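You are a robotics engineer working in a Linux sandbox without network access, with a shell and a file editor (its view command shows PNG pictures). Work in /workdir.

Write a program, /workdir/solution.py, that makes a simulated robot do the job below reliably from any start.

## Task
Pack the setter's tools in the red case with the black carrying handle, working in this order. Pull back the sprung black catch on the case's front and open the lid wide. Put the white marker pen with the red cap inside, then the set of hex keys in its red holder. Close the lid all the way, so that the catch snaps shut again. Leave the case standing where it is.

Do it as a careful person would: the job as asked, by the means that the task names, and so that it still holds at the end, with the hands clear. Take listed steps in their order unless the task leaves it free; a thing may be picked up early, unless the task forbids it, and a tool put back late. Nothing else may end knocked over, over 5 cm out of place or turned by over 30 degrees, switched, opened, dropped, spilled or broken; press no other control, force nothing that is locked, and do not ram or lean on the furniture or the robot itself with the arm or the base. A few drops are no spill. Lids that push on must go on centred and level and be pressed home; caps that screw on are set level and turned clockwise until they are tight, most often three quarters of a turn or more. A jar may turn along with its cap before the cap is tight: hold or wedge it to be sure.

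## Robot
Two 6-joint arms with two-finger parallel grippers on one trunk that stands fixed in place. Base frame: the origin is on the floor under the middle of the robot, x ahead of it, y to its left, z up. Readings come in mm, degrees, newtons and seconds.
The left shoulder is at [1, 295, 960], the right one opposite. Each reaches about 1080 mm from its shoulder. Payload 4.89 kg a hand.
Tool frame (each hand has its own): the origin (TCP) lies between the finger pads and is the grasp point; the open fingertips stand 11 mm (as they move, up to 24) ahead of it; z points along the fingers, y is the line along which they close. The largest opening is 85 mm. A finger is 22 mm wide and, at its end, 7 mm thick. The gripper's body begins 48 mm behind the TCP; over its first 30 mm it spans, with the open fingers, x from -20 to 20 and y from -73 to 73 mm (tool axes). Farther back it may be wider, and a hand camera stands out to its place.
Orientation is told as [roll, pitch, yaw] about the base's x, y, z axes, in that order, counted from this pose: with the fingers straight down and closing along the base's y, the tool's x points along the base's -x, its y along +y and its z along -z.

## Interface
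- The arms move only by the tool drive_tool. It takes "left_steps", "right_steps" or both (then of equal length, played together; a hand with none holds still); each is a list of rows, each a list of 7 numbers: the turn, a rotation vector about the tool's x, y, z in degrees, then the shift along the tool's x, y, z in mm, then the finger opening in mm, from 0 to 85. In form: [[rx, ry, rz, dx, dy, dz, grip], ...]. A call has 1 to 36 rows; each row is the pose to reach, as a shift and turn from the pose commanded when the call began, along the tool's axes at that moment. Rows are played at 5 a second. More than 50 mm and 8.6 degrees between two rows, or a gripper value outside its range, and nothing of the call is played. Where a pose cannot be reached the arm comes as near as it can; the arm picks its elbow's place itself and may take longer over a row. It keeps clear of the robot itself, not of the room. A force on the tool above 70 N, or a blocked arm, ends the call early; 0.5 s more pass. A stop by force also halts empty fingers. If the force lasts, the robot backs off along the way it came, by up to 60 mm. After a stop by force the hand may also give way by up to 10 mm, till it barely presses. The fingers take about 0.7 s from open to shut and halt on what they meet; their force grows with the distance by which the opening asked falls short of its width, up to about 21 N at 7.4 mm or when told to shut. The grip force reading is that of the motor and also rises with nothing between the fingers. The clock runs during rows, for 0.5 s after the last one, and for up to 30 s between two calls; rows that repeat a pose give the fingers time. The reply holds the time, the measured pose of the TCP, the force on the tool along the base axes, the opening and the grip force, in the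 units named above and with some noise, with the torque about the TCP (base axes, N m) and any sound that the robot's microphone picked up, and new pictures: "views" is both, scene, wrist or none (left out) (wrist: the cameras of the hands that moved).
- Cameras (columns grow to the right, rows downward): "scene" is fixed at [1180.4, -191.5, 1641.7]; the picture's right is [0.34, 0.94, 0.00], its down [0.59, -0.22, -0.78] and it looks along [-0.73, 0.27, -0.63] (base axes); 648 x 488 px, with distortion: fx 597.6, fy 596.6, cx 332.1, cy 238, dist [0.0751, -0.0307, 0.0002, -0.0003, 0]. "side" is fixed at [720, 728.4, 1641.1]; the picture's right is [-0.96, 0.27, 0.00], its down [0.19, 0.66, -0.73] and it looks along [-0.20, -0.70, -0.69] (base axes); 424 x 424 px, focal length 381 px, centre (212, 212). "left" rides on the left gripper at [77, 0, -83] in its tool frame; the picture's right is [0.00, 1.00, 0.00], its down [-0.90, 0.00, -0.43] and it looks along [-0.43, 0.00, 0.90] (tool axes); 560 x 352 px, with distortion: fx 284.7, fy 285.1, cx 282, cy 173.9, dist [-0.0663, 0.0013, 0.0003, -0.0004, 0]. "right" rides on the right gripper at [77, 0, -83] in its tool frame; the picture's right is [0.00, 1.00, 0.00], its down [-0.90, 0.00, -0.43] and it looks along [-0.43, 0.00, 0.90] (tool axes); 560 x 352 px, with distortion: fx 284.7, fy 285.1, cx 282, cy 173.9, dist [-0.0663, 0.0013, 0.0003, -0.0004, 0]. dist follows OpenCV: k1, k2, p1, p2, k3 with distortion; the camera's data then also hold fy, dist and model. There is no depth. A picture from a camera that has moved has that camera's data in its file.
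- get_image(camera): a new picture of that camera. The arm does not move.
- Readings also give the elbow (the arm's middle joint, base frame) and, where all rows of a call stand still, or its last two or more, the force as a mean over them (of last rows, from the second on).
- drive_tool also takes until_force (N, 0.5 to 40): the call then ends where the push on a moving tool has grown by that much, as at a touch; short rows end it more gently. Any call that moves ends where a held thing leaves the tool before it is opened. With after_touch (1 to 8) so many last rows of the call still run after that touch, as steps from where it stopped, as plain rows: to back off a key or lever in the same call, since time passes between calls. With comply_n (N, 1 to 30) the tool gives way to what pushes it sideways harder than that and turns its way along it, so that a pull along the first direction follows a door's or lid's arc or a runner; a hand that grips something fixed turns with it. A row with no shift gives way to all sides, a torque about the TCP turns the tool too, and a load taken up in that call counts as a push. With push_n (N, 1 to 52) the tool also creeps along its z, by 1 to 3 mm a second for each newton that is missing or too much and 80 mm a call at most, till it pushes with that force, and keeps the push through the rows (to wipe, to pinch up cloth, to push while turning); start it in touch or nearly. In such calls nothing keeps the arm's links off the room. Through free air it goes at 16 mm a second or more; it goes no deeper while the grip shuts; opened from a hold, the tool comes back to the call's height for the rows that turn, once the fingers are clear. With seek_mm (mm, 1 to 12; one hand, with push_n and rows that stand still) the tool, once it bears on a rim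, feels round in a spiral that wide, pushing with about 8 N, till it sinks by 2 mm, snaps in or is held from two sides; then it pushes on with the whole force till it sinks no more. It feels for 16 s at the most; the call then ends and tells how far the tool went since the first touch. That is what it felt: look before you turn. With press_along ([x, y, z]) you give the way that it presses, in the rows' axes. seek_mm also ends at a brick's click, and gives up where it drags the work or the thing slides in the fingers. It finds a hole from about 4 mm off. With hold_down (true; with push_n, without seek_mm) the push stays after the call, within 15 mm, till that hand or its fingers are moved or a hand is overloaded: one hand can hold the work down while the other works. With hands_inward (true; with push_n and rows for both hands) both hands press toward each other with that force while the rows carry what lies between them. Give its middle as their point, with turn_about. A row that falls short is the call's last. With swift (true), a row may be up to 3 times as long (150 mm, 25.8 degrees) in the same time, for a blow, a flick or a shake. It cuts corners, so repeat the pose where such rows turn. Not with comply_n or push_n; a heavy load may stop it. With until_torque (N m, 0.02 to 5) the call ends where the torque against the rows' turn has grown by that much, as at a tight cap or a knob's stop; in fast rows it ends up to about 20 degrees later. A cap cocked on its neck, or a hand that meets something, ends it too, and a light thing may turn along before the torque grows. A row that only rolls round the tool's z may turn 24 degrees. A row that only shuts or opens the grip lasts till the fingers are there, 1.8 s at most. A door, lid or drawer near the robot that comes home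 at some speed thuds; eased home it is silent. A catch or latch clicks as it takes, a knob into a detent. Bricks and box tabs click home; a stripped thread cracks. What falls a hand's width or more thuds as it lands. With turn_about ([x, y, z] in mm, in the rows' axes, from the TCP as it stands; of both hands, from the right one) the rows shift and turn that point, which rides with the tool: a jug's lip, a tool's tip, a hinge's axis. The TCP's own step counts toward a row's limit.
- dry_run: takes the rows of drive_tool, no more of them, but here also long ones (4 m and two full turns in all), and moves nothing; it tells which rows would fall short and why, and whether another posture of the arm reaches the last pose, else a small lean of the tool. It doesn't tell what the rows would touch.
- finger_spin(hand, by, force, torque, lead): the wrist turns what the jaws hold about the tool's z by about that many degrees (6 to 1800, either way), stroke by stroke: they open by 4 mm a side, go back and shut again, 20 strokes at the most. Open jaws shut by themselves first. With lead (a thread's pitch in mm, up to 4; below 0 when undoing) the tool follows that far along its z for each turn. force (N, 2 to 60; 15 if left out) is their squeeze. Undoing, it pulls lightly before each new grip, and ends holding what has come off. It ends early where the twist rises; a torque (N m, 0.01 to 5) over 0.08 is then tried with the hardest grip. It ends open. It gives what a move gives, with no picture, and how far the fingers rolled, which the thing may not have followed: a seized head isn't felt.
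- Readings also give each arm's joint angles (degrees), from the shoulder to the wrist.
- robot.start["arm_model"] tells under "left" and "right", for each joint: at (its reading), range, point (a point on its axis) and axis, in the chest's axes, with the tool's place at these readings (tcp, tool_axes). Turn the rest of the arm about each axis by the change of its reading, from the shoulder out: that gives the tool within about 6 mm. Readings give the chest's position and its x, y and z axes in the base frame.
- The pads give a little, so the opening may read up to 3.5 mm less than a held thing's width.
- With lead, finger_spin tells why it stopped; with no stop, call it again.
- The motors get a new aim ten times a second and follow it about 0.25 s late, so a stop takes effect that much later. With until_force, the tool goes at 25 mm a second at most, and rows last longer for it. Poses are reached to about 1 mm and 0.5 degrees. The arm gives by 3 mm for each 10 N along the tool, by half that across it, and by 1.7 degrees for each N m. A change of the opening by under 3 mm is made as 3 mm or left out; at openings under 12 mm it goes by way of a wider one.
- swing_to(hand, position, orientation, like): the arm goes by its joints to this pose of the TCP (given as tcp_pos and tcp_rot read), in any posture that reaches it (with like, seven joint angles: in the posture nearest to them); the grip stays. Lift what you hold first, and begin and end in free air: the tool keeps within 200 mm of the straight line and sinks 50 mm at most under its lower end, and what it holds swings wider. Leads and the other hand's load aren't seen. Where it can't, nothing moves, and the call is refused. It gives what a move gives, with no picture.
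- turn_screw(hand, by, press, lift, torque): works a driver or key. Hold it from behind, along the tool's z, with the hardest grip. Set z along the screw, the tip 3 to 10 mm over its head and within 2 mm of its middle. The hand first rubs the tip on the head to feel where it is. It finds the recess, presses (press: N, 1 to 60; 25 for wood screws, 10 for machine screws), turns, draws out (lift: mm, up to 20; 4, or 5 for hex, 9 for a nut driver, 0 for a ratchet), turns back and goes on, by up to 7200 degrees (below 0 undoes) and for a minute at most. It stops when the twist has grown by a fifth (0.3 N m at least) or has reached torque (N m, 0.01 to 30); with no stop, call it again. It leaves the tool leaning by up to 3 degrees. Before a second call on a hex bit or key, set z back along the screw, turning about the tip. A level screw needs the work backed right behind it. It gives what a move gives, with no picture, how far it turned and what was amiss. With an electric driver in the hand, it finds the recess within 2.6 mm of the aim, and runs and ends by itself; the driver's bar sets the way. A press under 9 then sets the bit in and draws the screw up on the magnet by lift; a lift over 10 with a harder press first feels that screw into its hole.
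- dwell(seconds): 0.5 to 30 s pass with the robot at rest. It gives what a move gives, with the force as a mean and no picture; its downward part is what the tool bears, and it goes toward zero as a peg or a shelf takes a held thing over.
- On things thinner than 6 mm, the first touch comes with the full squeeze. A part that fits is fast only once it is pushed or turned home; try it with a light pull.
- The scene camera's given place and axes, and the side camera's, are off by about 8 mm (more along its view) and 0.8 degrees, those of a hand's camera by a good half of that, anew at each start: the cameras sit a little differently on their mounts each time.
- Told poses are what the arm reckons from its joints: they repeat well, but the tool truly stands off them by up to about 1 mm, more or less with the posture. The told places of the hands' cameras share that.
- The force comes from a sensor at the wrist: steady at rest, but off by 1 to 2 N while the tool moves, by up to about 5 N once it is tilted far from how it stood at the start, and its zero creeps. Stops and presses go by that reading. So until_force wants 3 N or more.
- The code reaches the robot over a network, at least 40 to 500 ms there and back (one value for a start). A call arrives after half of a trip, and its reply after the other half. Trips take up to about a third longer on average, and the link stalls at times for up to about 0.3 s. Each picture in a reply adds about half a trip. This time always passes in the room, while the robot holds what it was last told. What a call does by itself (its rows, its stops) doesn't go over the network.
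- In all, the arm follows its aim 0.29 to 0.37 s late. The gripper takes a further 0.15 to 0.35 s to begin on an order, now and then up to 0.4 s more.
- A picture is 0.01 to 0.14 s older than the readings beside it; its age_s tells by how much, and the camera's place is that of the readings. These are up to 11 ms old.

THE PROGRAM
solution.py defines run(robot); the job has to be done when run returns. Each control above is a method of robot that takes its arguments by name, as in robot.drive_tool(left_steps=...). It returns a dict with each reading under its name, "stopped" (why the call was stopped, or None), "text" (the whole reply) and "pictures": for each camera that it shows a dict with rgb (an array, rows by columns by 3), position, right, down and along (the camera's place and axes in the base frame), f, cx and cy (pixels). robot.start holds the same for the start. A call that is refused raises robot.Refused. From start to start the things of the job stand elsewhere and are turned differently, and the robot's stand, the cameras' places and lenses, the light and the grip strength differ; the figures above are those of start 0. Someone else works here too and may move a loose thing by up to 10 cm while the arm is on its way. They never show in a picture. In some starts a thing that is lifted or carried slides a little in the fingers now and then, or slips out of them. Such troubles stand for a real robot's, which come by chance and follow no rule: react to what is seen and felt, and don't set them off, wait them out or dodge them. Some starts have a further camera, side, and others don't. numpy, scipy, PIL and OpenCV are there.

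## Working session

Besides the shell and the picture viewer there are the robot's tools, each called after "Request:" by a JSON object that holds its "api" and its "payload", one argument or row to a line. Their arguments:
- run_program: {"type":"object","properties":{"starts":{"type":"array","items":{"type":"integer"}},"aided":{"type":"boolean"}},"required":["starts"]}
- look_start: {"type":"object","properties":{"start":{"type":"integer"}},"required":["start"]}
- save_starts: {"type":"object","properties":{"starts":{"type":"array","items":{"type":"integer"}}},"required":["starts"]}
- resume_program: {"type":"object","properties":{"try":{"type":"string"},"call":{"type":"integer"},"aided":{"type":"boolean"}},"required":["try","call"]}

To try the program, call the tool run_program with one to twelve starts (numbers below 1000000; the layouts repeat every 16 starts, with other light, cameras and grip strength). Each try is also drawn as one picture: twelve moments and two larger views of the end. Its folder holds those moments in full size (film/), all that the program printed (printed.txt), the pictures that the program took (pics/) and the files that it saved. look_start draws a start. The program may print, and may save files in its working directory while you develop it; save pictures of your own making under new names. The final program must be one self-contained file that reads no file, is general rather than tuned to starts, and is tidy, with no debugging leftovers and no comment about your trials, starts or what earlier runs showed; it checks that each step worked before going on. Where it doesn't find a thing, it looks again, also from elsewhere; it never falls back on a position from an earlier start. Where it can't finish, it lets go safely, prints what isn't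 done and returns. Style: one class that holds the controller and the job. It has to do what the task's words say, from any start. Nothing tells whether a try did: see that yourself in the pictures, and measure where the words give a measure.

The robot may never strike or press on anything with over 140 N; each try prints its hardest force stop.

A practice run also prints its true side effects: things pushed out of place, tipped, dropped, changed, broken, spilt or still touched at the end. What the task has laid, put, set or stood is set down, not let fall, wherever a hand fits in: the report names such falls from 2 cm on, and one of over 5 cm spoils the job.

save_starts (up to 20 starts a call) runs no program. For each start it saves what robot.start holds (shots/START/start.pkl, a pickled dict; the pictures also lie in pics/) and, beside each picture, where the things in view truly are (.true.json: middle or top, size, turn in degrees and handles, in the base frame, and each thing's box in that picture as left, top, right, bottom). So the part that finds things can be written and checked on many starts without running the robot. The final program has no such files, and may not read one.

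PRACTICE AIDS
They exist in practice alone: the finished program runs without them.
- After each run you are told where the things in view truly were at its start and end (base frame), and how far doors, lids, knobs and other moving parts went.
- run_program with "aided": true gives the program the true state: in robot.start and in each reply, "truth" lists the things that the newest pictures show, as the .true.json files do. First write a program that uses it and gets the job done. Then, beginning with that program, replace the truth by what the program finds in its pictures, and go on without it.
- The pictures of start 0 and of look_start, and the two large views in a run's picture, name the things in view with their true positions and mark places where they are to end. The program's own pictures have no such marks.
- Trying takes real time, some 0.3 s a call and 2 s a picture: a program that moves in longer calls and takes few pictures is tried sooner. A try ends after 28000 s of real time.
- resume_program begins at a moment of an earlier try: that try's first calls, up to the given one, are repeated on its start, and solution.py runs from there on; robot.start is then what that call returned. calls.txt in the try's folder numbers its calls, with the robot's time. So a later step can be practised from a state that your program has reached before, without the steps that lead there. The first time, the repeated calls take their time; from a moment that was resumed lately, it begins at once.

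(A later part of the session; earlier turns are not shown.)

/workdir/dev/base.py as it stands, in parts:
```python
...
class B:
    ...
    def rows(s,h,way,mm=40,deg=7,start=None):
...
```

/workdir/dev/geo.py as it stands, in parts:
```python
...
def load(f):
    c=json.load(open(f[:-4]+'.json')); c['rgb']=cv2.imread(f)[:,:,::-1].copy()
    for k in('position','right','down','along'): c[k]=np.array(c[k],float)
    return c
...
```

Request:
{"api": "run_program", "payload": {
  "starts": [0,5,7,8,13,14],
  "aided": true
}}

```text
start 0: the program ran to its end; ended at 83 s after 23 calls; force stops 0; side effects: none; picture: runs/007_start0/film.png
truly, at the start (base frame, mm): tip case lid middle [632.0, 13.0, 1026.0], turned to -0.0 degrees (shut 0.0, open 100.0); marker pen middle [669.0, 386.0, 829.0], turned -163.0 degrees; welding tip case middle [633.0, 12.0, 983.0], turned -128.0 degrees; hex key set middle [469.0, -300.0, 834.0], turned -154.0 degrees; tip case catch middle [570.0, 61.0, 1003.0], turned to -0.0 degrees (shut 0.0, open 40.0)
truly, at the end (base frame, mm): tip case lid middle [710.0, -47.0, 1084.0], turned to 100.0 degrees (shut 0.0, open 100.0); marker pen middle [669.0, 386.0, 829.0], turned -163.0 degrees; welding tip case middle [633.0, 14.0, 983.0], turned -129.0 degrees; hex key set middle [469.0, -300.0, 834.0], turned -154.0 degrees; round table power switch middle [781.0, 302.0, 872.0], turned to 0.0 degrees (shut 0.0, open 90.0); round table index button middle [781.0, 241.0, 865.0], slid to -0.0 (shut 0.0, open 4.0); steel flange middle [837.0, 525.0, 891.0], turned -90.0 degrees; small round table middle [965.0, 525.0, 882.0], turned to -0.0 degrees (shut 0.0, open 360.0); stud middle [861.0, 125.0, 840.0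], turned -87.0 degrees; steel cup middle [860.0, 120.0, 845.0], turned -90.0 degrees; stud middle [849.0, 111.0, 841.0], turned 88.0 degrees; taped carton middle [650.0, 0.0, 885.0], turned -90.0 degrees; bare studded flange middle [785.0, -415.0, 837.0], turned -98.0 degrees; stud middle [882.0, 120.0, 831.0], turned -5.0 degrees; upper bench drawer middle [625.0, -284.0, 639.0], slid to 0.0 (shut 0.0, open 360.0); tip case catch middle [703.0, -42.0, 1165.0], turned to -0.0 degrees (shut 0.0, open 40.0)
truly, parts that move: tip case lid turns from 0 (shut) to 100 (open) degrees: -0 at the start, -0 to 100 on the way, 100 at the end; tip case catch turns from 0 (shut) to 40 (open) degrees: -0 at the start, -0 to -0 on the way, -0 at the end; round table power switch turns from 0 (shut) to 90 (open) degrees: 0 at the start, 0 to 0 on the way, 0 at the end; round table index button slides from 0 (shut) to 4 (open) mm: -0 at the start, -0 to -0 on the way, -0 at the end; gauge plunger slides from 0 (shut) to 70 (open) mm: 0 at the start, 0 to 0 on the way, 0 at the end; small round table turns from 0 (shut) to 360 (open) degrees: -0 at the start, -0 to -0 on the way, -0 at the end; scale power button slides from 0 (shut) to 4 (open) mm: -0 at the start, -0 to -0 on the way, -0 at the end; upper bench drawer slides from 0 (shut) to 360 (open) mm: 0 at the start, 0 to 0 on the way, 0 at the end

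start 5: the program ran to its end; ended at 70 s after 23 calls; force stops 0; side effects: none; picture: runs/007_start5/film.png
truly, at the start (base frame, mm): tip case lid middle [624.0, -16.0, 1026.0], turned to -0.0 degrees (shut 0.0, open 100.0); marker pen middle [581.0, 311.0, 829.0], turned 46.0 degrees; welding tip case middle [625.0, -14.0, 983.0], turned -49.0 degrees; hex key set middle [605.0, -487.0, 834.0], turned 23.0 degrees; tip case catch middle [564.0, -66.0, 1003.0], turned to -0.0 degrees (shut 0.0, open 40.0); taped carton middle [650.0, 0.0, 885.0], turned -90.0 degrees
truly, at the end (base frame, mm): tip case lid middle [697.0, 49.0, 1084.0], turned to 100.0 degrees (shut 0.0, open 100.0); marker pen middle [581.0, 311.0, 829.0], turned 46.0 degrees; welding tip case middle [622.0, -15.0, 983.0], turned -49.0 degrees; hex key set middle [605.0, -487.0, 834.0], turned 23.0 degrees; round table power switch middle [781.0, 302.0, 872.0], turned to 0.0 degrees (shut 0.0, open 90.0); index card middle [750.0, -565.0, 820.0], turned -88.0 degrees; round table index button middle [781.0, 241.0, 865.0], slid to -0.0 (shut 0.0, open 4.0); bare studded flange middle [785.0, -415.0, 837.0], turned -98.0 degrees; rubber stamp middle [840.0, -570.0, 859.0], turned -90.0 degrees; ink pad middle [785.0, -710.0, 828.0], turned -90.0 degrees; taped carton middle [650.0, 0.0, 885.0], turned -90.0 degrees; first press button middle [931.0, -450.0, 900.0], slid to -0.0 (shut 0.0, open 4.0); brass nut middle [872.0, -346.0, 830.0], turned -87.0 degrees; tip case catch middle [691.0, 44.0, 1165.0], turned to -0.0 degrees (shut 0.0, open 40.0); studded test flange middle [870.0, -300.0, 837.0], turned -87.0 degrees; stud middle [861.0, 125.0, 840.0], turned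 -87.0 degrees
truly, parts that move: tip case lid turns from 0 (shut) to 100 (open) degrees: -0 at the start, -0 to 100 on the way, 100 at the end; tip case catch turns from 0 (shut) to 40 (open) degrees: -0 at the start, -0 to -0 on the way, -0 at the end; round table power switch turns from 0 (shut) to 90 (open) degrees: 0 at the start, 0 to 0 on the way, 0 at the end; round table index button slides from 0 (shut) to 4 (open) mm: -0 at the start, -0 to -0 on the way, -0 at the end; gauge plunger slides from 0 (shut) to 70 (open) mm: 0 at the start, 0 to 0 on the way, 0 at the end; first press button slides from 0 (shut) to 4 (open) mm: -0 at the start, -0 to -0 on the way, -0 at the end

start 7: the program ran to its end; ended at 75 s after 23 calls; force stops 0; side effects: tip case is still touched; picture: runs/007_start7/film.png
truly, at the start (base frame, mm): tip case lid middle [535.0, 67.0, 1026.0], turned to -0.0 degrees (shut 0.0, open 100.0); marker pen middle [544.0, 235.0, 829.0], turned 30.0 degrees; welding tip case middle [537.0, 67.0, 983.0], turned -95.0 degrees; hex key set middle [524.0, -325.0, 834.0], turned 12.0 degrees; tip case catch middle [457.0, 74.0, 1003.0], turned to -0.0 degrees (shut 0.0, open 40.0)
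truly, at the end (base frame, mm): tip case lid middle [634.0, 59.0, 1084.0], turned to 100.0 degrees (shut 0.0, open 100.0); marker pen middle [544.0, 235.0, 829.0], turned 30.0 degrees; welding tip case middle [536.0, 67.0, 983.0], turned -95.0 degrees; hex key set middle [524.0, -325.0, 834.0], turned 12.0 degrees; round table index button middle [731.0, 241.0, 865.0], slid to -0.0 (shut 0.0, open 4.0); round table power switch middle [731.0, 302.0, 872.0], turned to 0.0 degrees (shut 0.0, open 90.0); taped carton middle [600.0, 0.0, 885.0], turned -90.0 degrees; tip case catch middle [626.0, 59.0, 1165.0], turned to -0.0 degrees (shut 0.0, open 40.0); bare studded flange middle [735.0, -415.0, 837.0], turned -98.0 degrees; stud middle [788.0, 120.0, 831.0], turned 175.0 degrees; stud middle [799.0, 111.0, 841.0], turned 88.0 degrees; steel cup middle [810.0, 120.0, 845.0], turned -90.0 degrees; brass nut middle [822.0, -346.0, 830.0], turned -87.0 degrees; studded test flange middle [820.0, -300.0, 837.0], turned -87.0 degrees; brass nut middle [818.0, -254.0, 830.0], turned -87.0 degrees; index card middle [700.0, -565.0, 820.0], turned -88.0 degrees
truly, parts that move: tip case lid turns from 0 (shut) to 100 (open) degrees: -0 at the start, -0 to 100 on the way, 100 at the end; tip case catch turns from 0 (shut) to 40 (open) degrees: -0 at the start, -0 to -0 on the way, -0 at the end; round table power switch turns from 0 (shut) to 90 (open) degrees: 0 at the start, 0 to 0 on the way, 0 at the end; round table index button slides from 0 (shut) to 4 (open) mm: -0 at the start, -0 to -0 on the way, -0 at the end

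start 8: the program ran to its end; ended at 82 s after 23 calls; force stops 0; side effects: none; picture: runs/007_start8/film.png
truly, at the start (base frame, mm): tip case lid middle [640.0, -76.0, 1026.0], turned to -0.0 degrees (shut 0.0, open 100.0); marker pen middle [628.0, 213.0, 829.0], turned 129.0 degrees; welding tip case middle [642.0, -76.0, 983.0], turned -113.0 degrees; hex key set middle [686.0, -442.0, 834.0], turned 136.0 degrees; tip case catch middle [569.0, -45.0, 1003.0], turned to -0.0 degrees (shut 0.0, open 40.0); taped carton middle [700.0, -50.0, 885.0], turned -90.0 degrees
truly, at the end (base frame, mm): tip case lid middle [732.0, -115.0, 1084.0], turned to 100.0 degrees (shut 0.0, open 100.0); marker pen middle [628.0, 213.0, 829.0], turned 129.0 degrees; welding tip case middle [642.0, -76.0, 983.0], turned -113.0 degrees; hex key set middle [686.0, -442.0, 834.0], turned 136.0 degrees; bare studded flange middle [835.0, -465.0, 837.0], turned -98.0 degrees; round table power switch middle [831.0, 252.0, 872.0], turned to 0.0 degrees (shut 0.0, open 90.0); round table index button middle [831.0, 191.0, 865.0], slid to -0.0 (shut 0.0, open 4.0); index card middle [800.0, -615.0, 820.0], turned -88.0 degrees; brass nut middle [922.0, -396.0, 830.0], turned -87.0 degrees; taped carton middle [700.0, -50.0, 885.0], turned -90.0 degrees; studded test flange middle [920.0, -350.0, 837.0], turned -87.0 degrees; rubber stamp middle [890.0, -620.0, 859.0], turned -90.0 degrees; brass nut middle [918.0, -304.0, 830.0], turned -87.0 degrees; first press button middle [981.0, -500.0, 900.0], slid to -0.0 (shut 0.0, open 4.0); stud middle [888.0, 70.0, 831.0], turned 175.0 degrees; stud middle [911.0, 75.0, 840.0], turned -87.0 degrees
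truly, parts that move: tip case lid turns from 0 (shut) to 100 (open) degrees: -0 at the start, -0 to 100 on the way, 100 at the end; tip case catch turns from 0 (shut) to 40 (open) degrees: -0 at the start, -0 to -0 on the way, -0 at the end; round table index button slides from 0 (shut) to 4 (open) mm: -0 at the start, -0 to -0 on the way, -0 at the end; round table power switch turns from 0 (shut) to 90 (open) degrees: 0 at the start, 0 to 0 on the way, 0 at the end; gauge plunger slides from 0 (shut) to 70 (open) mm: 0 at the start, 0 to 0 on the way, 0 at the end; first press button slides from 0 (shut) to 4 (open) mm: -0 at the start, -0 to -0 on the way, -0 at the end

start 13: the program ran to its end; ended at 84 s after 23 calls; force stops 0; side effects: none; picture: runs/007_start13/film.png
truly, at the start (base frame, mm): tip case lid middle [693.0, 16.0, 1026.0], turned to -0.0 degrees (shut 0.0, open 100.0); marker pen middle [697.0, 403.0, 829.0], turned 12.0 degrees; welding tip case middle [695.0, 16.0, 983.0], turned -72.0 degrees; hex key set middle [725.0, -407.0, 834.0], turned -109.0 degrees; tip case catch middle [619.0, -9.0, 1003.0], turned to -0.0 degrees (shut 0.0, open 40.0); taped carton middle [700.0, 0.0, 885.0], turned -90.0 degrees
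truly, at the end (base frame, mm): tip case lid middle [787.0, 47.0, 1084.0], turned to 100.0 degrees (shut 0.0, open 100.0); marker pen middle [697.0, 403.0, 829.0], turned 12.0 degrees; welding tip case middle [693.0, 16.0, 983.0], turned -72.0 degrees; hex key set middle [725.0, -407.0, 834.0], turned -109.0 degrees; bare studded flange middle [835.0, -415.0, 837.0], turned -98.0 degrees; round table power switch middle [831.0, 302.0, 872.0], turned to 0.0 degrees (shut 0.0, open 90.0); round table index button middle [831.0, 241.0, 865.0], slid to -0.0 (shut 0.0, open 4.0); index card middle [800.0, -565.0, 820.0], turned -88.0 degrees; steel flange middle [887.0, 525.0, 891.0], turned -90.0 degrees; brass nut middle [922.0, -346.0, 830.0], turned -87.0 degrees; rubber stamp middle [890.0, -570.0, 859.0], turned -90.0 degrees; first press button middle [981.0, -450.0, 900.0], slid to -0.0 (shut 0.0, open 4.0); studded test flange middle [920.0, -300.0, 837.0], turned -87.0 degrees; brass nut middle [918.0, -254.0, 830.0], turned -87.0 degrees; reset button middle [989.0, -527.0, 905.0], slid to -0.0 (shut 0.0, open 4.0); jog button middle [989.0, -585.0, 905.0], slid to -0.0 (shut 0.0, open 4.0)
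truly, parts that move: tip case lid turns from 0 (shut) to 100 (open) degrees: -0 at the start, -0 to 100 on the way, 100 at the end; tip case catch turns from 0 (shut) to 40 (open) degrees: -0 at the start, -0 to -0 on the way, -0 at the end; round table index button slides from 0 (shut) to 4 (open) mm: -0 at the start, -0 to -0 on the way, -0 at the end; round table power switch turns from 0 (shut) to 90 (open) degrees: 0 at the start, 0 to 0 on the way, 0 at the end; gauge plunger slides from 0 (shut) to 70 (open) mm: 0 at the start, 0 to 0 on the way, 0 at the end; small round table turns from 0 (shut) to 360 (open) degrees: -0 at the start, -0 to -0 on the way, -0 at the end; first press button slides from 0 (shut) to 4 (open) mm: -0 at the start, -0 to -0 on the way, -0 at the end; reset button slides from 0 (shut) to 4 (open) mm: -0 at the start, -0 to -0 on the way, -0 at the end

start 14: the program ran to its end; ended at 79 s after 23 calls; force stops 0; side effects: none; picture: runs/007_start14/film.png
truly, at the start (base frame, mm): tip case lid middle [669.0, 50.0, 1026.0], turned to -0.0 degrees (shut 0.0, open 100.0); marker pen middle [623.0, 458.0, 829.0], turned 103.0 degrees; welding tip case middle [671.0, 50.0, 983.0], turned -60.0 degrees; hex key set middle [576.0, -373.0, 834.0], turned -41.0 degrees; tip case catch middle [602.0, 10.0, 1003.0], turned to -0.0 degrees (shut 0.0, open 40.0)
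truly, at the end (base frame, mm): tip case lid middle [756.0, 99.0, 1084.0], turned to 100.0 degrees (shut 0.0, open 100.0); marker pen middle [623.0, 458.0, 829.0], turned 103.0 degrees; welding tip case middle [671.0, 50.0, 983.0], turned -60.0 degrees; hex key set middle [576.0, -373.0, 834.0], turned -41.0 degrees; round table power switch middle [831.0, 352.0, 872.0], turned to 0.0 degrees (shut 0.0, open 90.0); round table index button middle [831.0, 291.0, 865.0], slid to -0.0 (shut 0.0, open 4.0); steel flange middle [887.0, 575.0, 891.0], turned -90.0 degrees; bare studded flange middle [835.0, -365.0, 837.0], turned -98.0 degrees; index card middle [800.0, -515.0, 820.0], turned -88.0 degrees; rubber stamp middle [890.0, -520.0, 859.0], turned -90.0 degrees; brass nut middle [922.0, -296.0, 830.0], turned -87.0 degrees; studded test flange middle [920.0, -250.0, 837.0], turned -87.0 degrees; ink pad middle [835.0, -660.0, 828.0], turned -90.0 degrees; brass nut middle [918.0, -204.0, 830.0], turned -87.0 degrees; first press button middle [981.0, -400.0, 900.0], slid to -0.0 (shut 0.0, open 4.0); stud middle [888.0, 170.0, 831.0], turned 175.0 degrees
truly, parts that move: tip case lid turns from 0 (shut) to 100 (open) degrees: -0 at the start, -0 to 100 on the way, 100 at the end; tip case catch turns from 0 (shut) to 40 (open) degrees: -0 at the start, -0 to -0 on the way, -0 at the end; round table index button slides from 0 (shut) to 4 (open) mm: -0 at the start, -0 to -0 on the way, -0 at the end; gauge plunger slides from 0 (shut) to 70 (open) mm: 0 at the start, 0 to 0 on the way, 0 at the end; round table power switch turns from 0 (shut) to 90 (open) degrees: 0 at the start, 0 to 0 on the way, 0 at the end; small round table turns from 0 (shut) to 360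 (open) degrees: -0 at the start, -0 to -0 on the way, -0 at the end; first press button slides from 0 (shut) to 4 (open) mm: -0 at the start, -0 to -0 on the way, -0 at the end
```

```bash
cd /workdir; cat > dev/core.py <<'E'
import itertools
import cv2
import numpy as np
from scipy.optimize import least_squares
from scipy.spatial.transform import Rotation

DOWN = np.diag([-1.0, 1.0, -1.0])
def pose(shift=(0, 0, 0), roll=0.0, pitch=0.0, yaw=0.0):
    result = np.eye(4)
    result[:3, :3] = Rotation.from_euler("xyz", [roll, pitch, yaw], degrees=True).as_matrix()
    result[:3, 3] = shift
    return result
def apply(T, points):
    return np.asarray(points, float) @ T[:3, :3].T + T[:3, 3]
def about(point, **angles):
    return pose(point, **angles) @ pose(-np.asarray(point, float))
def tool(shift, roll=0, pitch=0, yaw=0): return pose(shift, roll, pitch, yaw) @ pose(pitch=180)
def corners(low, high, inset=0.0):
    return np.array(list(itertools.product(*zip(np.add(low, inset), np.subtract(high, inset)))), float)
def make_view(pic, T=None):
    if T is None:
        T = np.eye(4); T[:3, :3] = np.transpose([pic["right"], pic["down"], pic["along"]]); T[:3, 3] = pic["position"]
    rgb = cv2.GaussianBlur(np.asarray(pic["rgb"], np.float32), (0, 0), 0.8)
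    r, g, b = cv2.split(rgb)
    return dict(pose=T, rgb=rgb, f=np.array([pic["f"], pic.get("fy", pic["f"])]), c=np.array([pic["cx"], pic["cy"]]), dist=np.array(pic.get("dist", np.zeros(5)),float),
        red=np.clip(np.minimum(r - g, r - 2 * g + b) / (r + g + b + 15) / 0.3, 0, 1), dark=-np.log(rgb.max(2) + 15))
def project(view, points, distort=True):
    local = (points - view["pose"][:3, 3]) @ view["pose"][:3, :3]
    depth = np.maximum(local[..., 2], 1.0)
    x, y = local[..., 0] / depth, local[..., 1] / depth
    if distort:
        k1, k2, p1, p2, k3 = view["dist"]
        r2 = np.minimum(x * x + y * y, 2.0)
        gain = 1 + r2 * (k1 + r2 * (k2 + r2 * k3))
        x, y = (x * gain + 2 * p1 * x * y + p2 * (r2 + 2 * x * x), y * gain + 2 * p2 * x * y + p1 * (r2 + 2 * y * y))
    return np.stack([x, y], -1) * view["f"] + view["c"], depth
def sample(image, uv):
    flat = uv.reshape(-1, 2); n=len(flat)
    from scipy.ndimage import map_coordinates
    return map_coordinates(image, flat.T[::-1], order=1, mode="nearest").reshape(uv.shape[:-1])
def advance(opening):
    return np.sqrt(57.5**2 - (opening / 2 - 5.6) ** 2) - 44.0
def finger(side, opening, half=11, tip=11, cr=4.5, dy=0, th=7.5):
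    tip = tip + advance(opening)
    prof = [(s * (half - cr + cr * np.cos(a)), tip - cr + cr * np.sin(a)) for s in (-1, 1) for a in np.radians([0, 30, 60, 90])] + [(-half, tip - 37.5), (half, tip - 37.5)]
    return np.array([(x, side * (opening / 2 + y + dy), z) for x, z in prof for y in (0, th)])
def outline(view, points, step=4):
    uv, _ = project(view, points, False)
    ring = cv2.convexHull(uv.astype(np.float32), returnPoints=False)[:, 0]
    W = []
    for a, b in zip(ring, np.roll(ring, -1)):
        n = int(min(np.linalg.norm(uv[b] - uv[a]), 600) / step)
        for t in (np.arange(n) + 1) / (n + 1):
            w = np.zeros((2, len(points))); w[0, [a, b]] = 1 - t, t; w[1, [a, b]] = -0.002, 0.002
            W.append(w)
    return np.array(W).reshape(-1, 2, len(points))
def edge_points(view, points, radius, W):
    at = W[:, 0] @ points
    uv, depth = project(view, at)
    t = project(view, at + W[:, 1] @ points)[0] - uv
    n = t[:, ::-1] * [1, -1] / np.linalg.norm(t, axis=1, keepdims=True)
    xy = (uv - view["c"]) / view["f"]
    return uv + n * (radius * view["f"][0] / depth * np.sqrt(1 + (xy * n).sum(1) ** 2))[:, None], n
def find_edge(image, uv, n, reach, least):
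    s = np.arange(-reach - 1.5, reach + 1.6, 0.5)
    t = n[:, ::-1] * [1, -1]
    prof = sum(sample(image, (uv + k * t)[:, None] + s[:, None] * n[:, None]) for k in (-1.5, 0, 1.5)) / 3
    drop = prof[:, :-4] - prof[:, 4:]; s = s[2:-2]
    k = 1 + np.argmax((drop * np.exp(-0.5 * (s / (1.5*reach)) ** 2))[:, 1:-1], axis=1); i = np.arange(len(k))
    a, b, c = drop[i, k - 1], drop[i, k], drop[i, k + 1]
    off = s[k] + 0.25 * np.clip((a - c) / np.minimum(a - 2 * b + c, -1e-6), -2, 2)
    return uv + n * off[:, None], b > least
CAM = np.eye(4); CAM[:3, :3] = np.transpose([[0, 1, 0], [-0.9028, 0, -0.43], [-0.43, 0, 0.9028]]); CAM[:3, 3] = 77, 0, -83
E
cat > dev/bundle.py <<'E'
import sys,pickle,glob; sys.path.insert(0,'dev')
from core import *
np.set_printoptions(precision=2,suppress=True,linewidth=150)
geo=dict(half=11,tip=11,cr=4.5,dy=0,bx=70,by=110,br=1.5,lx=71,ly=111,lz=85,lr=4)
gs=dict(half=.5,tip=1,cr=1,dy=1,bx=3,by=3,br=1,lx=3,ly=3,lz=3,lr=2)
names=list(geo); x=list(geo.values()); prior=list(x); sig=[gs[n] for n in names]
obs=[]; cams={}; cases={}
for f in sorted(glob.glob('runs/007_start*/log.pkl')):
    L=pickle.load(open(f,'rb')); tr=L[0]['truth']
    lid=tr['tip case lid']; ca=tr['tip case catch']
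    d=np.subtract(lid['pivot'],ca['pivot']); yaw=(np.degrees(np.arctan2(d[1],d[0]))+tr['welding tip case']['yaw']+90)/2
    cases[f]=len(x); v=[*lid['handles'][0][:2],950,yaw]; x+=v; prior+=v; sig+=[.5,.5,.1,.3]
    for h in('left','right'):
        cams[f,h]=len(x); x+=[0]*6; prior+=[0]*6; sig+=[3]*3+[.3]*3
        E=[e for e in L if e['hand']==h and e['op']>84 ]
        pic=dict(E[0]['pic']); pic['rgb']=np.max([e['pic']['rgb'] for e in E[:4]],0)
        obs.append(dict(kind='finger',cam=cams[f,h],T=np.eye(4),view=make_view(pic),op=np.mean([e['op'] for e in E]),f=f,tag='finger'))
        for e in E:
            if e['tag'] in('top','yaw','slant','front'):
                obs.append(dict(kind='case',cam=cams[f,h],case=cases[f],T=tool(e['pos'],*e['rot']),view=make_view(e['pic']),f=f,tag=e['tag']))
x=np.array(x,float); prior=np.array(prior,float); sig=np.array(sig)
def parts(o,x):
    g=dict(zip(names,x)); c=x[o['cam']:o['cam']+6]
    o['view']['pose']=o['T']@CAM@pose(c[:3],*c[3:])
    if o['kind']=='finger': return [(finger(s,o['op'],g['half'],g['tip'],g['cr'],g['dy']),0) for s in(-1,1)]
    c=x[o['case']:o['case']+4]; T=pose(c[:3],yaw=c[3])
    return [(apply(T,corners([-g['bx'],-g['by'],0],[g['bx'],g['by'],70],g['br'])),g['br']),(apply(T,corners([-g['lx'],-g['ly'],63],[g['lx'],g['ly'],g['lz']],g['lr'])),g['lr'])]
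def measure(o,x,reach):
    P=parts(o,x); v=o['view']; o['m']=[]
    hulls=[cv2.convexHull(project(v,p)[0].astype(np.float32)) for p,r in P]
    for i,(p,r) in enumerate(P):
        W=outline(v,p,3 if o['kind']=='finger' else 8); uv,n=edge_points(v,p,r,W)
        ok=(uv>6).all(1)&(uv<[554,346]).all(1)
        if o['kind']=='case':
            ok&=np.array([cv2.pointPolygonTest(hulls[1-i],tuple(map(float,u)),True)<-6 for u in uv])
            ok&=~((uv[:,1]>215)&(abs(uv[:,0]-282)>85))
        else: ok&=(n[:,0]*np.sign(282-uv[:,0])>-.3)
        m,g=find_edge(v['dark' if o['kind']=='finger' else 'red'],uv,n,reach,.2)
        ok&=g; o['m'].append((W[ok],m[ok],n[ok]))
def res1(o,x):
    return np.concatenate([((edge_points(o['view'],p,r,W)[0]-m)*n).sum(1) for (p,r),(W,m,n) in zip(parts(o,x),o['m'])])
def step(x,scale,free):
    H=np.diag(1/sig**2); gvec=(x-prior)/sig**2
    for o in obs:
        idx=list(range(len(names)))+list(range(o['cam'],o['cam']+6))+(list(range(o['case'],o['case']+4)) if 'case' in o else [])
        r=res1(o,x); J=np.array([(res1(o,x+np.eye(len(x))[i]*.01)-r)/.01 for i in idx]).T
        w=1/(1+(r/scale)**2)**2/ (2.0 if 'case' in o else 1.)**2
        H[np.ix_(idx,idx)]+=J.T@(J*w[:,None]); gvec[idx]+=J.T@(w*r)
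    if not free: H[range(len(names)),range(len(names))]+=1e9
    return x-np.linalg.solve(H,gvec)
for reach,scale,free in((18,12,0),(12,6,0),(8,3,0),(5,2,1),(4,1.5,1),(3,1,1),(3,1,1)):
    for o in obs: measure(o,x,reach)
    for _ in range(2): x=step(x,scale,free)
    print(reach,{k:round(float(np.median(abs(np.concatenate([res1(o,x) for o in obs if o['tag']==k])))),2) for k in('finger','top','yaw','slant','front')})
print({n:round(float(v),2) for n,v in zip(names,x)})
for k,i in cams.items(): print(k[0][9:-8],k[1],x[i:i+6])
for k,i in cases.items(): print(k[9:-8],x[i:i+4]-prior[i:i+4])
ims=[]
for o in [o for o in obs if o['f']==obs[0]['f']][:6]:
    im=np.ascontiguousarray(o['view']['rgb'].clip(0,255).astype(np.uint8)[:,:,::-1]); r=res1(o,x)
    for (u,v),e in zip(np.concatenate([m[1] for m in o['m']]),r): cv2.circle(im,(round(u),round(v)),1,(0,255,0) if abs(e)<.7 else (0,255,255) if abs(e)<1.5 else (255,0,0),-1)
    ims.append(im)
cv2.imwrite('view/m.png',np.vstack([np.hstack(ims[:3]),np.hstack(ims[3:])]))
pickle.dump({k:x[i:i+6] for k,i in cams.items()},open('dev/cams.pkl','wb'))
E
time python3 dev/bundle.py
```

```text
18 {'finger': 0.37, 'top': 1.24, 'yaw': 1.2, 'slant': 0.61, 'front': 0.83}
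12 {'finger': 0.37, 'top': 0.92, 'yaw': 1.01, 'slant': 0.72, 'front': 0.94}
8 {'finger': 0.32, 'top': 0.87, 'yaw': 0.84, 'slant': 0.78, 'front': 0.96}
5 {'finger': 0.1, 'top': 0.37, 'yaw': 0.4, 'slant': 0.41, 'front': 0.51}
4 {'finger': 0.09, 'top': 0.37, 'yaw': 0.4, 'slant': 0.38, 'front': 0.5}
3 {'finger': 0.08, 'top': 0.37, 'yaw': 0.38, 'slant': 0.35, 'front': 0.46}
3 {'finger': 0.08, 'top': 0.36, 'yaw': 0.37, 'slant': 0.34, 'front': 0.46}
{'half': 10.87, 'tip': 11.54, 'cr': 4.98, 'dy': 0.35, 'bx': 69.93, 'by': 109.23, 'br': 1.21, 'lx': 70.33, 'ly': 113.34, 'lz': 84.48, 'lr': 5.7}
start0 left [-3.76 -2.94 -2.2  -0.28 -0.4   0.  ]
start0 right [-0.21 -1.53 -7.02 -0.12 -0.13  0.03]
start13 left [-0.08 -5.8  -0.54 -0.18  0.09 -0.28]
start13 right [-6.12 -4.74 -9.97 -0.06  0.13  0.16]
start14 left [-2.5   2.62  5.59 -0.42  0.31  0.15]
start14 right [1.08 0.54 6.84 0.01 0.2  0.16]
start5 left [ 3.24 -1.11 -1.84 -0.5  -0.07 -0.01]
start5 right [-1.58  5.3  -2.78  0.1   0.27  0.27]
start7 left [-1.51 -0.26 -2.23  0.01 -0.25  0.09]
start7 right [ 0.45  0.53 -3.29 -0.16 -0.23 -0.27]
start8 left [ 2.43  0.63 -2.76  0.21  0.12  0.21]
start8 right [-1.64 -0.74  5.31 -0.06  0.05 -0.15]
start0 [ 0.06  0.08 -0.02  0.05]
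start13 [ 0.06 -0.31 -0.04  0.11]
start14 [-0.45 -0.11  0.04 -0.09]
start5 [-0.02 -0.4  -0.02 -0.15]
start7 [ 0.21 -0.2   0.03  0.  ]
start8 [ 0.21  0.55  0.01 -0.29]
real	0m7.174s
user	0m6.891s
sys	0m0.304s
```

View /workdir/view/m.png

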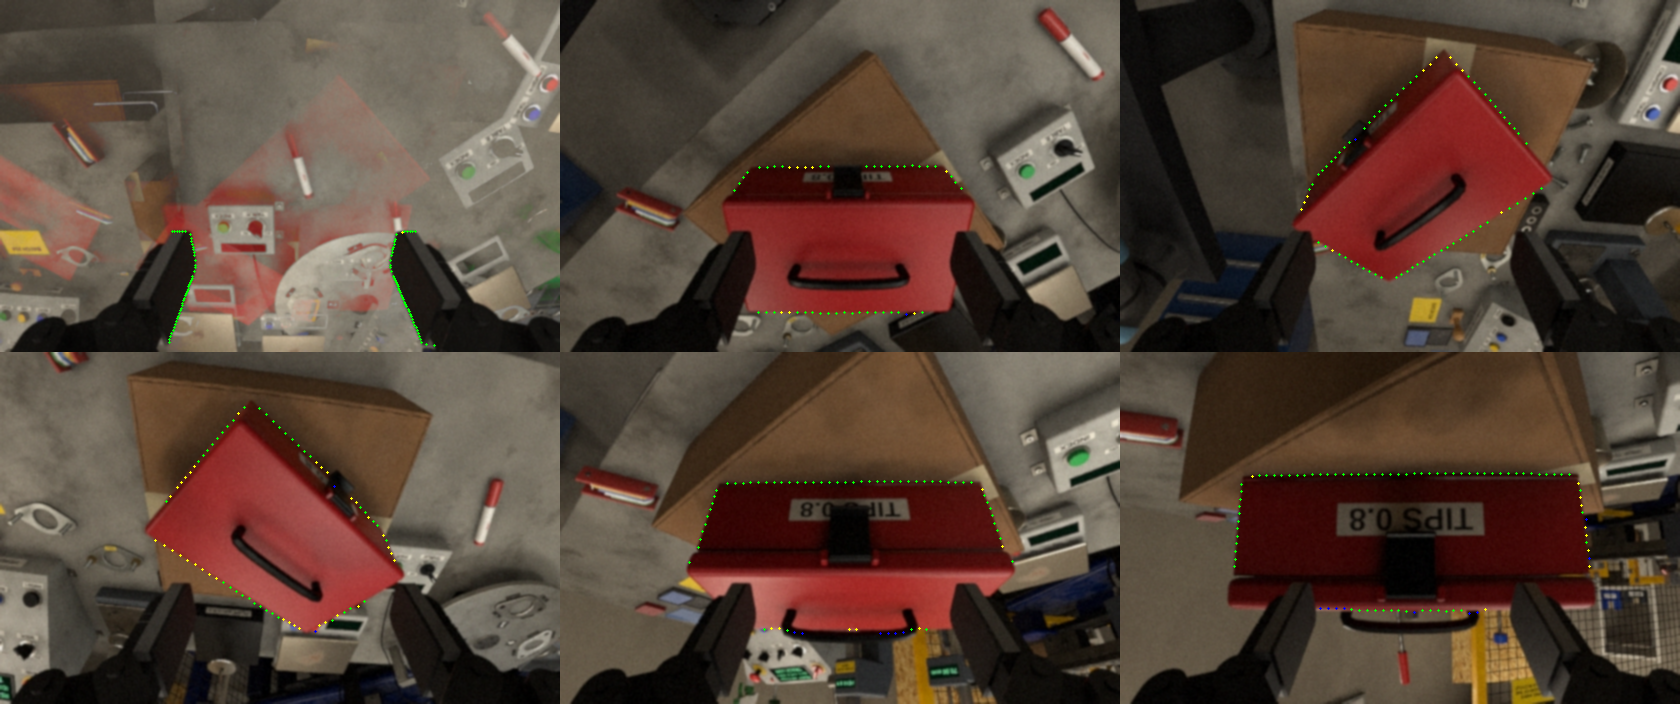

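```bash
cd /workdir; cat > dev/ov.py <<'E'
import sys,pickle; sys.path.insert(0,'dev')
from core import *
out=[]
for i,cam,h in((11,'scene','left'),(13,'scene','left'),(2,'scene','right'),(4,'side','right'),(8,'scene','left'),(0,'side','left')):
    s=pickle.load(open(f'shots/{i}/start.pkl','rb')); v=make_view(s['pictures'][cam]); T=tool(s[h+'_tcp_pos'],*s[h+'_tcp_rot'])
    c,d=project(v,apply(T,[[0,0,-90]])); c=c[0]; r=170*v['f'][0]/d[0]; S=200/r
    M=np.array([[S,0,200-S*c[0]],[0,S,200-S*c[1]]])
    im=cv2.warpAffine((255*(s['pictures'][cam]['rgb'][:,:,::-1]/255.)**.5).astype(np.uint8),M,(400,400),flags=cv2.INTER_CUBIC)
    P=lambda p:tuple(np.round(M@[*project(v,apply(T,[p]))[0][0],1]).astype(int))
    cv2.line(im,P([0,0,0]),P([0,0,-242]),(0,255,0)); cv2.line(im,P([-77,0,-83]),P([77,0,-83]),(0,0,255)); cv2.circle(im,P([77,0,-83]),3,(0,0,255),-1); cv2.line(im,P([0,-73,-48]),P([0,73,-48]),(0,255,255)); cv2.line(im,P([0,-42,11]),P([0,42,11]),(0,255,255))
    out.append(im)
cv2.imwrite('view/m.png',np.vstack([np.hstack(out[:3]),np.hstack(out[3:])]))
E
python3 dev/ov.py
```

```text
(no output)
```

View /workdir/view/m.png

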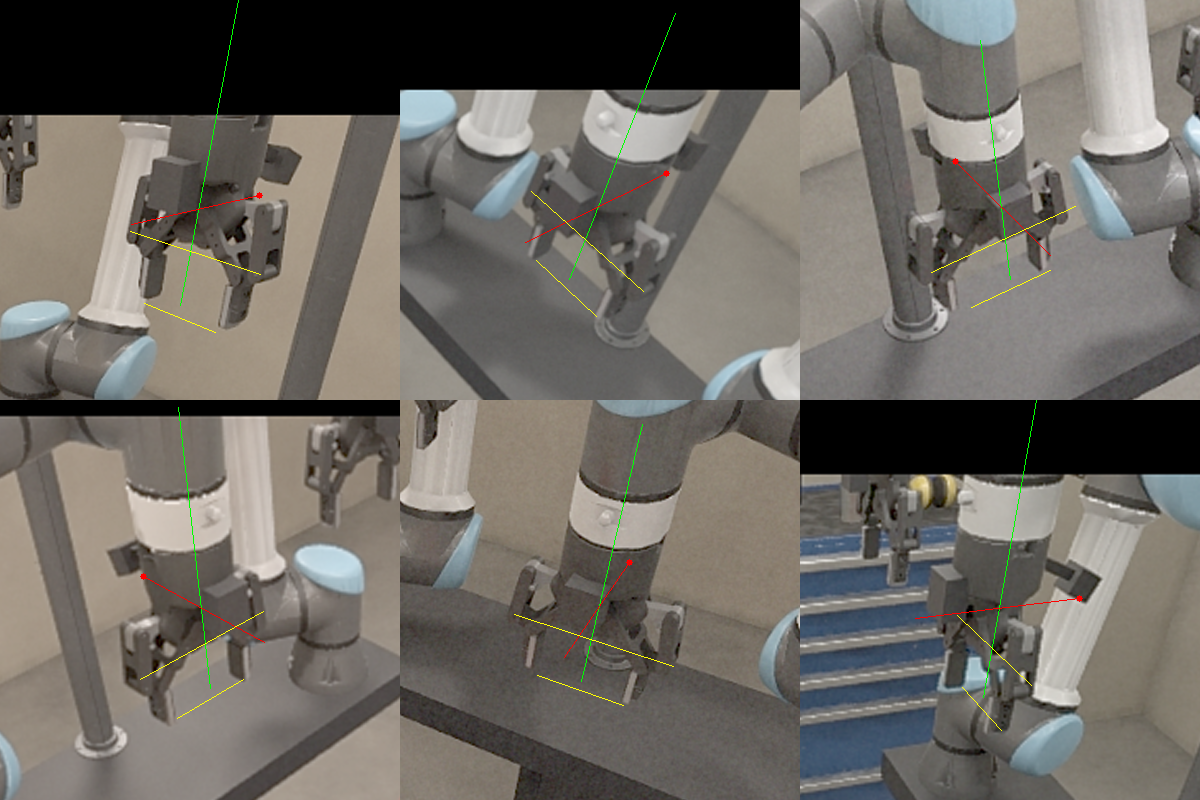

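```bash
cd /workdir; cat > dev/ort.py <<'E'
import sys,pickle,glob; sys.path.insert(0,'dev')
from core import *
cams=pickle.load(open('dev/cams.pkl','rb')); rows=[]
for f in sorted(glob.glob('runs/007_start*/log.pkl'))[:4]:
    row=[]
    for e in pickle.load(open(f,'rb')):
        if e['tag']!='hover': continue
        c=cams[f,e['hand']]; v=make_view(e['pic'],tool(e['pos'],*e['rot'])@CAM@pose(c[:3],*c[3:]))
        t=e['truth']['marker pen' if e['hand']=='left' else 'hex key set']; T=pose(t['centre'],yaw=t['yaw'])
        X,Y=np.meshgrid(np.arange(-80,80,.25),np.arange(-26,26,.25)); Z=X*0+(3 if e['hand']=='left' else 10)
        uv=project(v,apply(T,np.stack([X,Y,Z],-1)))[0].astype(np.float32)
        im=cv2.remap(e['pic']['rgb'][:,:,::-1].copy(),uv,None,cv2.INTER_CUBIC)
        for x in range(-70,80,10): cv2.line(im,((x+80)*4,0),((x+80)*4,14 if x else 30),(0,255,255))
        for y in range(-20,30,10): cv2.line(im,(0,(y+26)*4),(14 if y else 30,(y+26)*4),(0,255,255))
        row.append(im)
        pts=[(0,0),(45,3),(-45,3),(0,22)] if e['hand']=='left' else [(0,16),(0,9),(0,2),(0,-3),(0,-9),(0,25)]
        print([im[(y+26)*4,(x+80)*4,::-1].tolist() for x,y in pts])
    rows.append(np.hstack(row))
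cv2.imwrite('view/m.png',np.vstack(rows))
E
python3 dev/ort.py
```

```text
[[235, 229, 211], [169, 62, 51], [247, 237, 219], [149, 140, 127]]
[[142, 68, 61], [64, 98, 62], [127, 132, 141], [73, 83, 102], [151, 113, 36], [72, 67, 60]]
[[245, 238, 231], [185, 91, 89], [218, 211, 202], [135, 128, 119]]
[[144, 73, 71], [88, 125, 93], [116, 124, 146], [111, 109, 119], [148, 120, 63], [92, 88, 86]]
[[219, 201, 184], [182, 78, 69], [208, 189, 170], [116, 101, 87]]
[[150, 61, 54], [52, 95, 53], [138, 140, 153], [35, 52, 81], [122, 83, 6], [96, 84, 75]]
[[246, 248, 227], [182, 66, 60], [219, 215, 197], [138, 134, 118]]
[[152, 70, 60], [66, 97, 56], [148, 144, 144], [83, 86, 97], [153, 111, 45], [95, 84, 72]]
```

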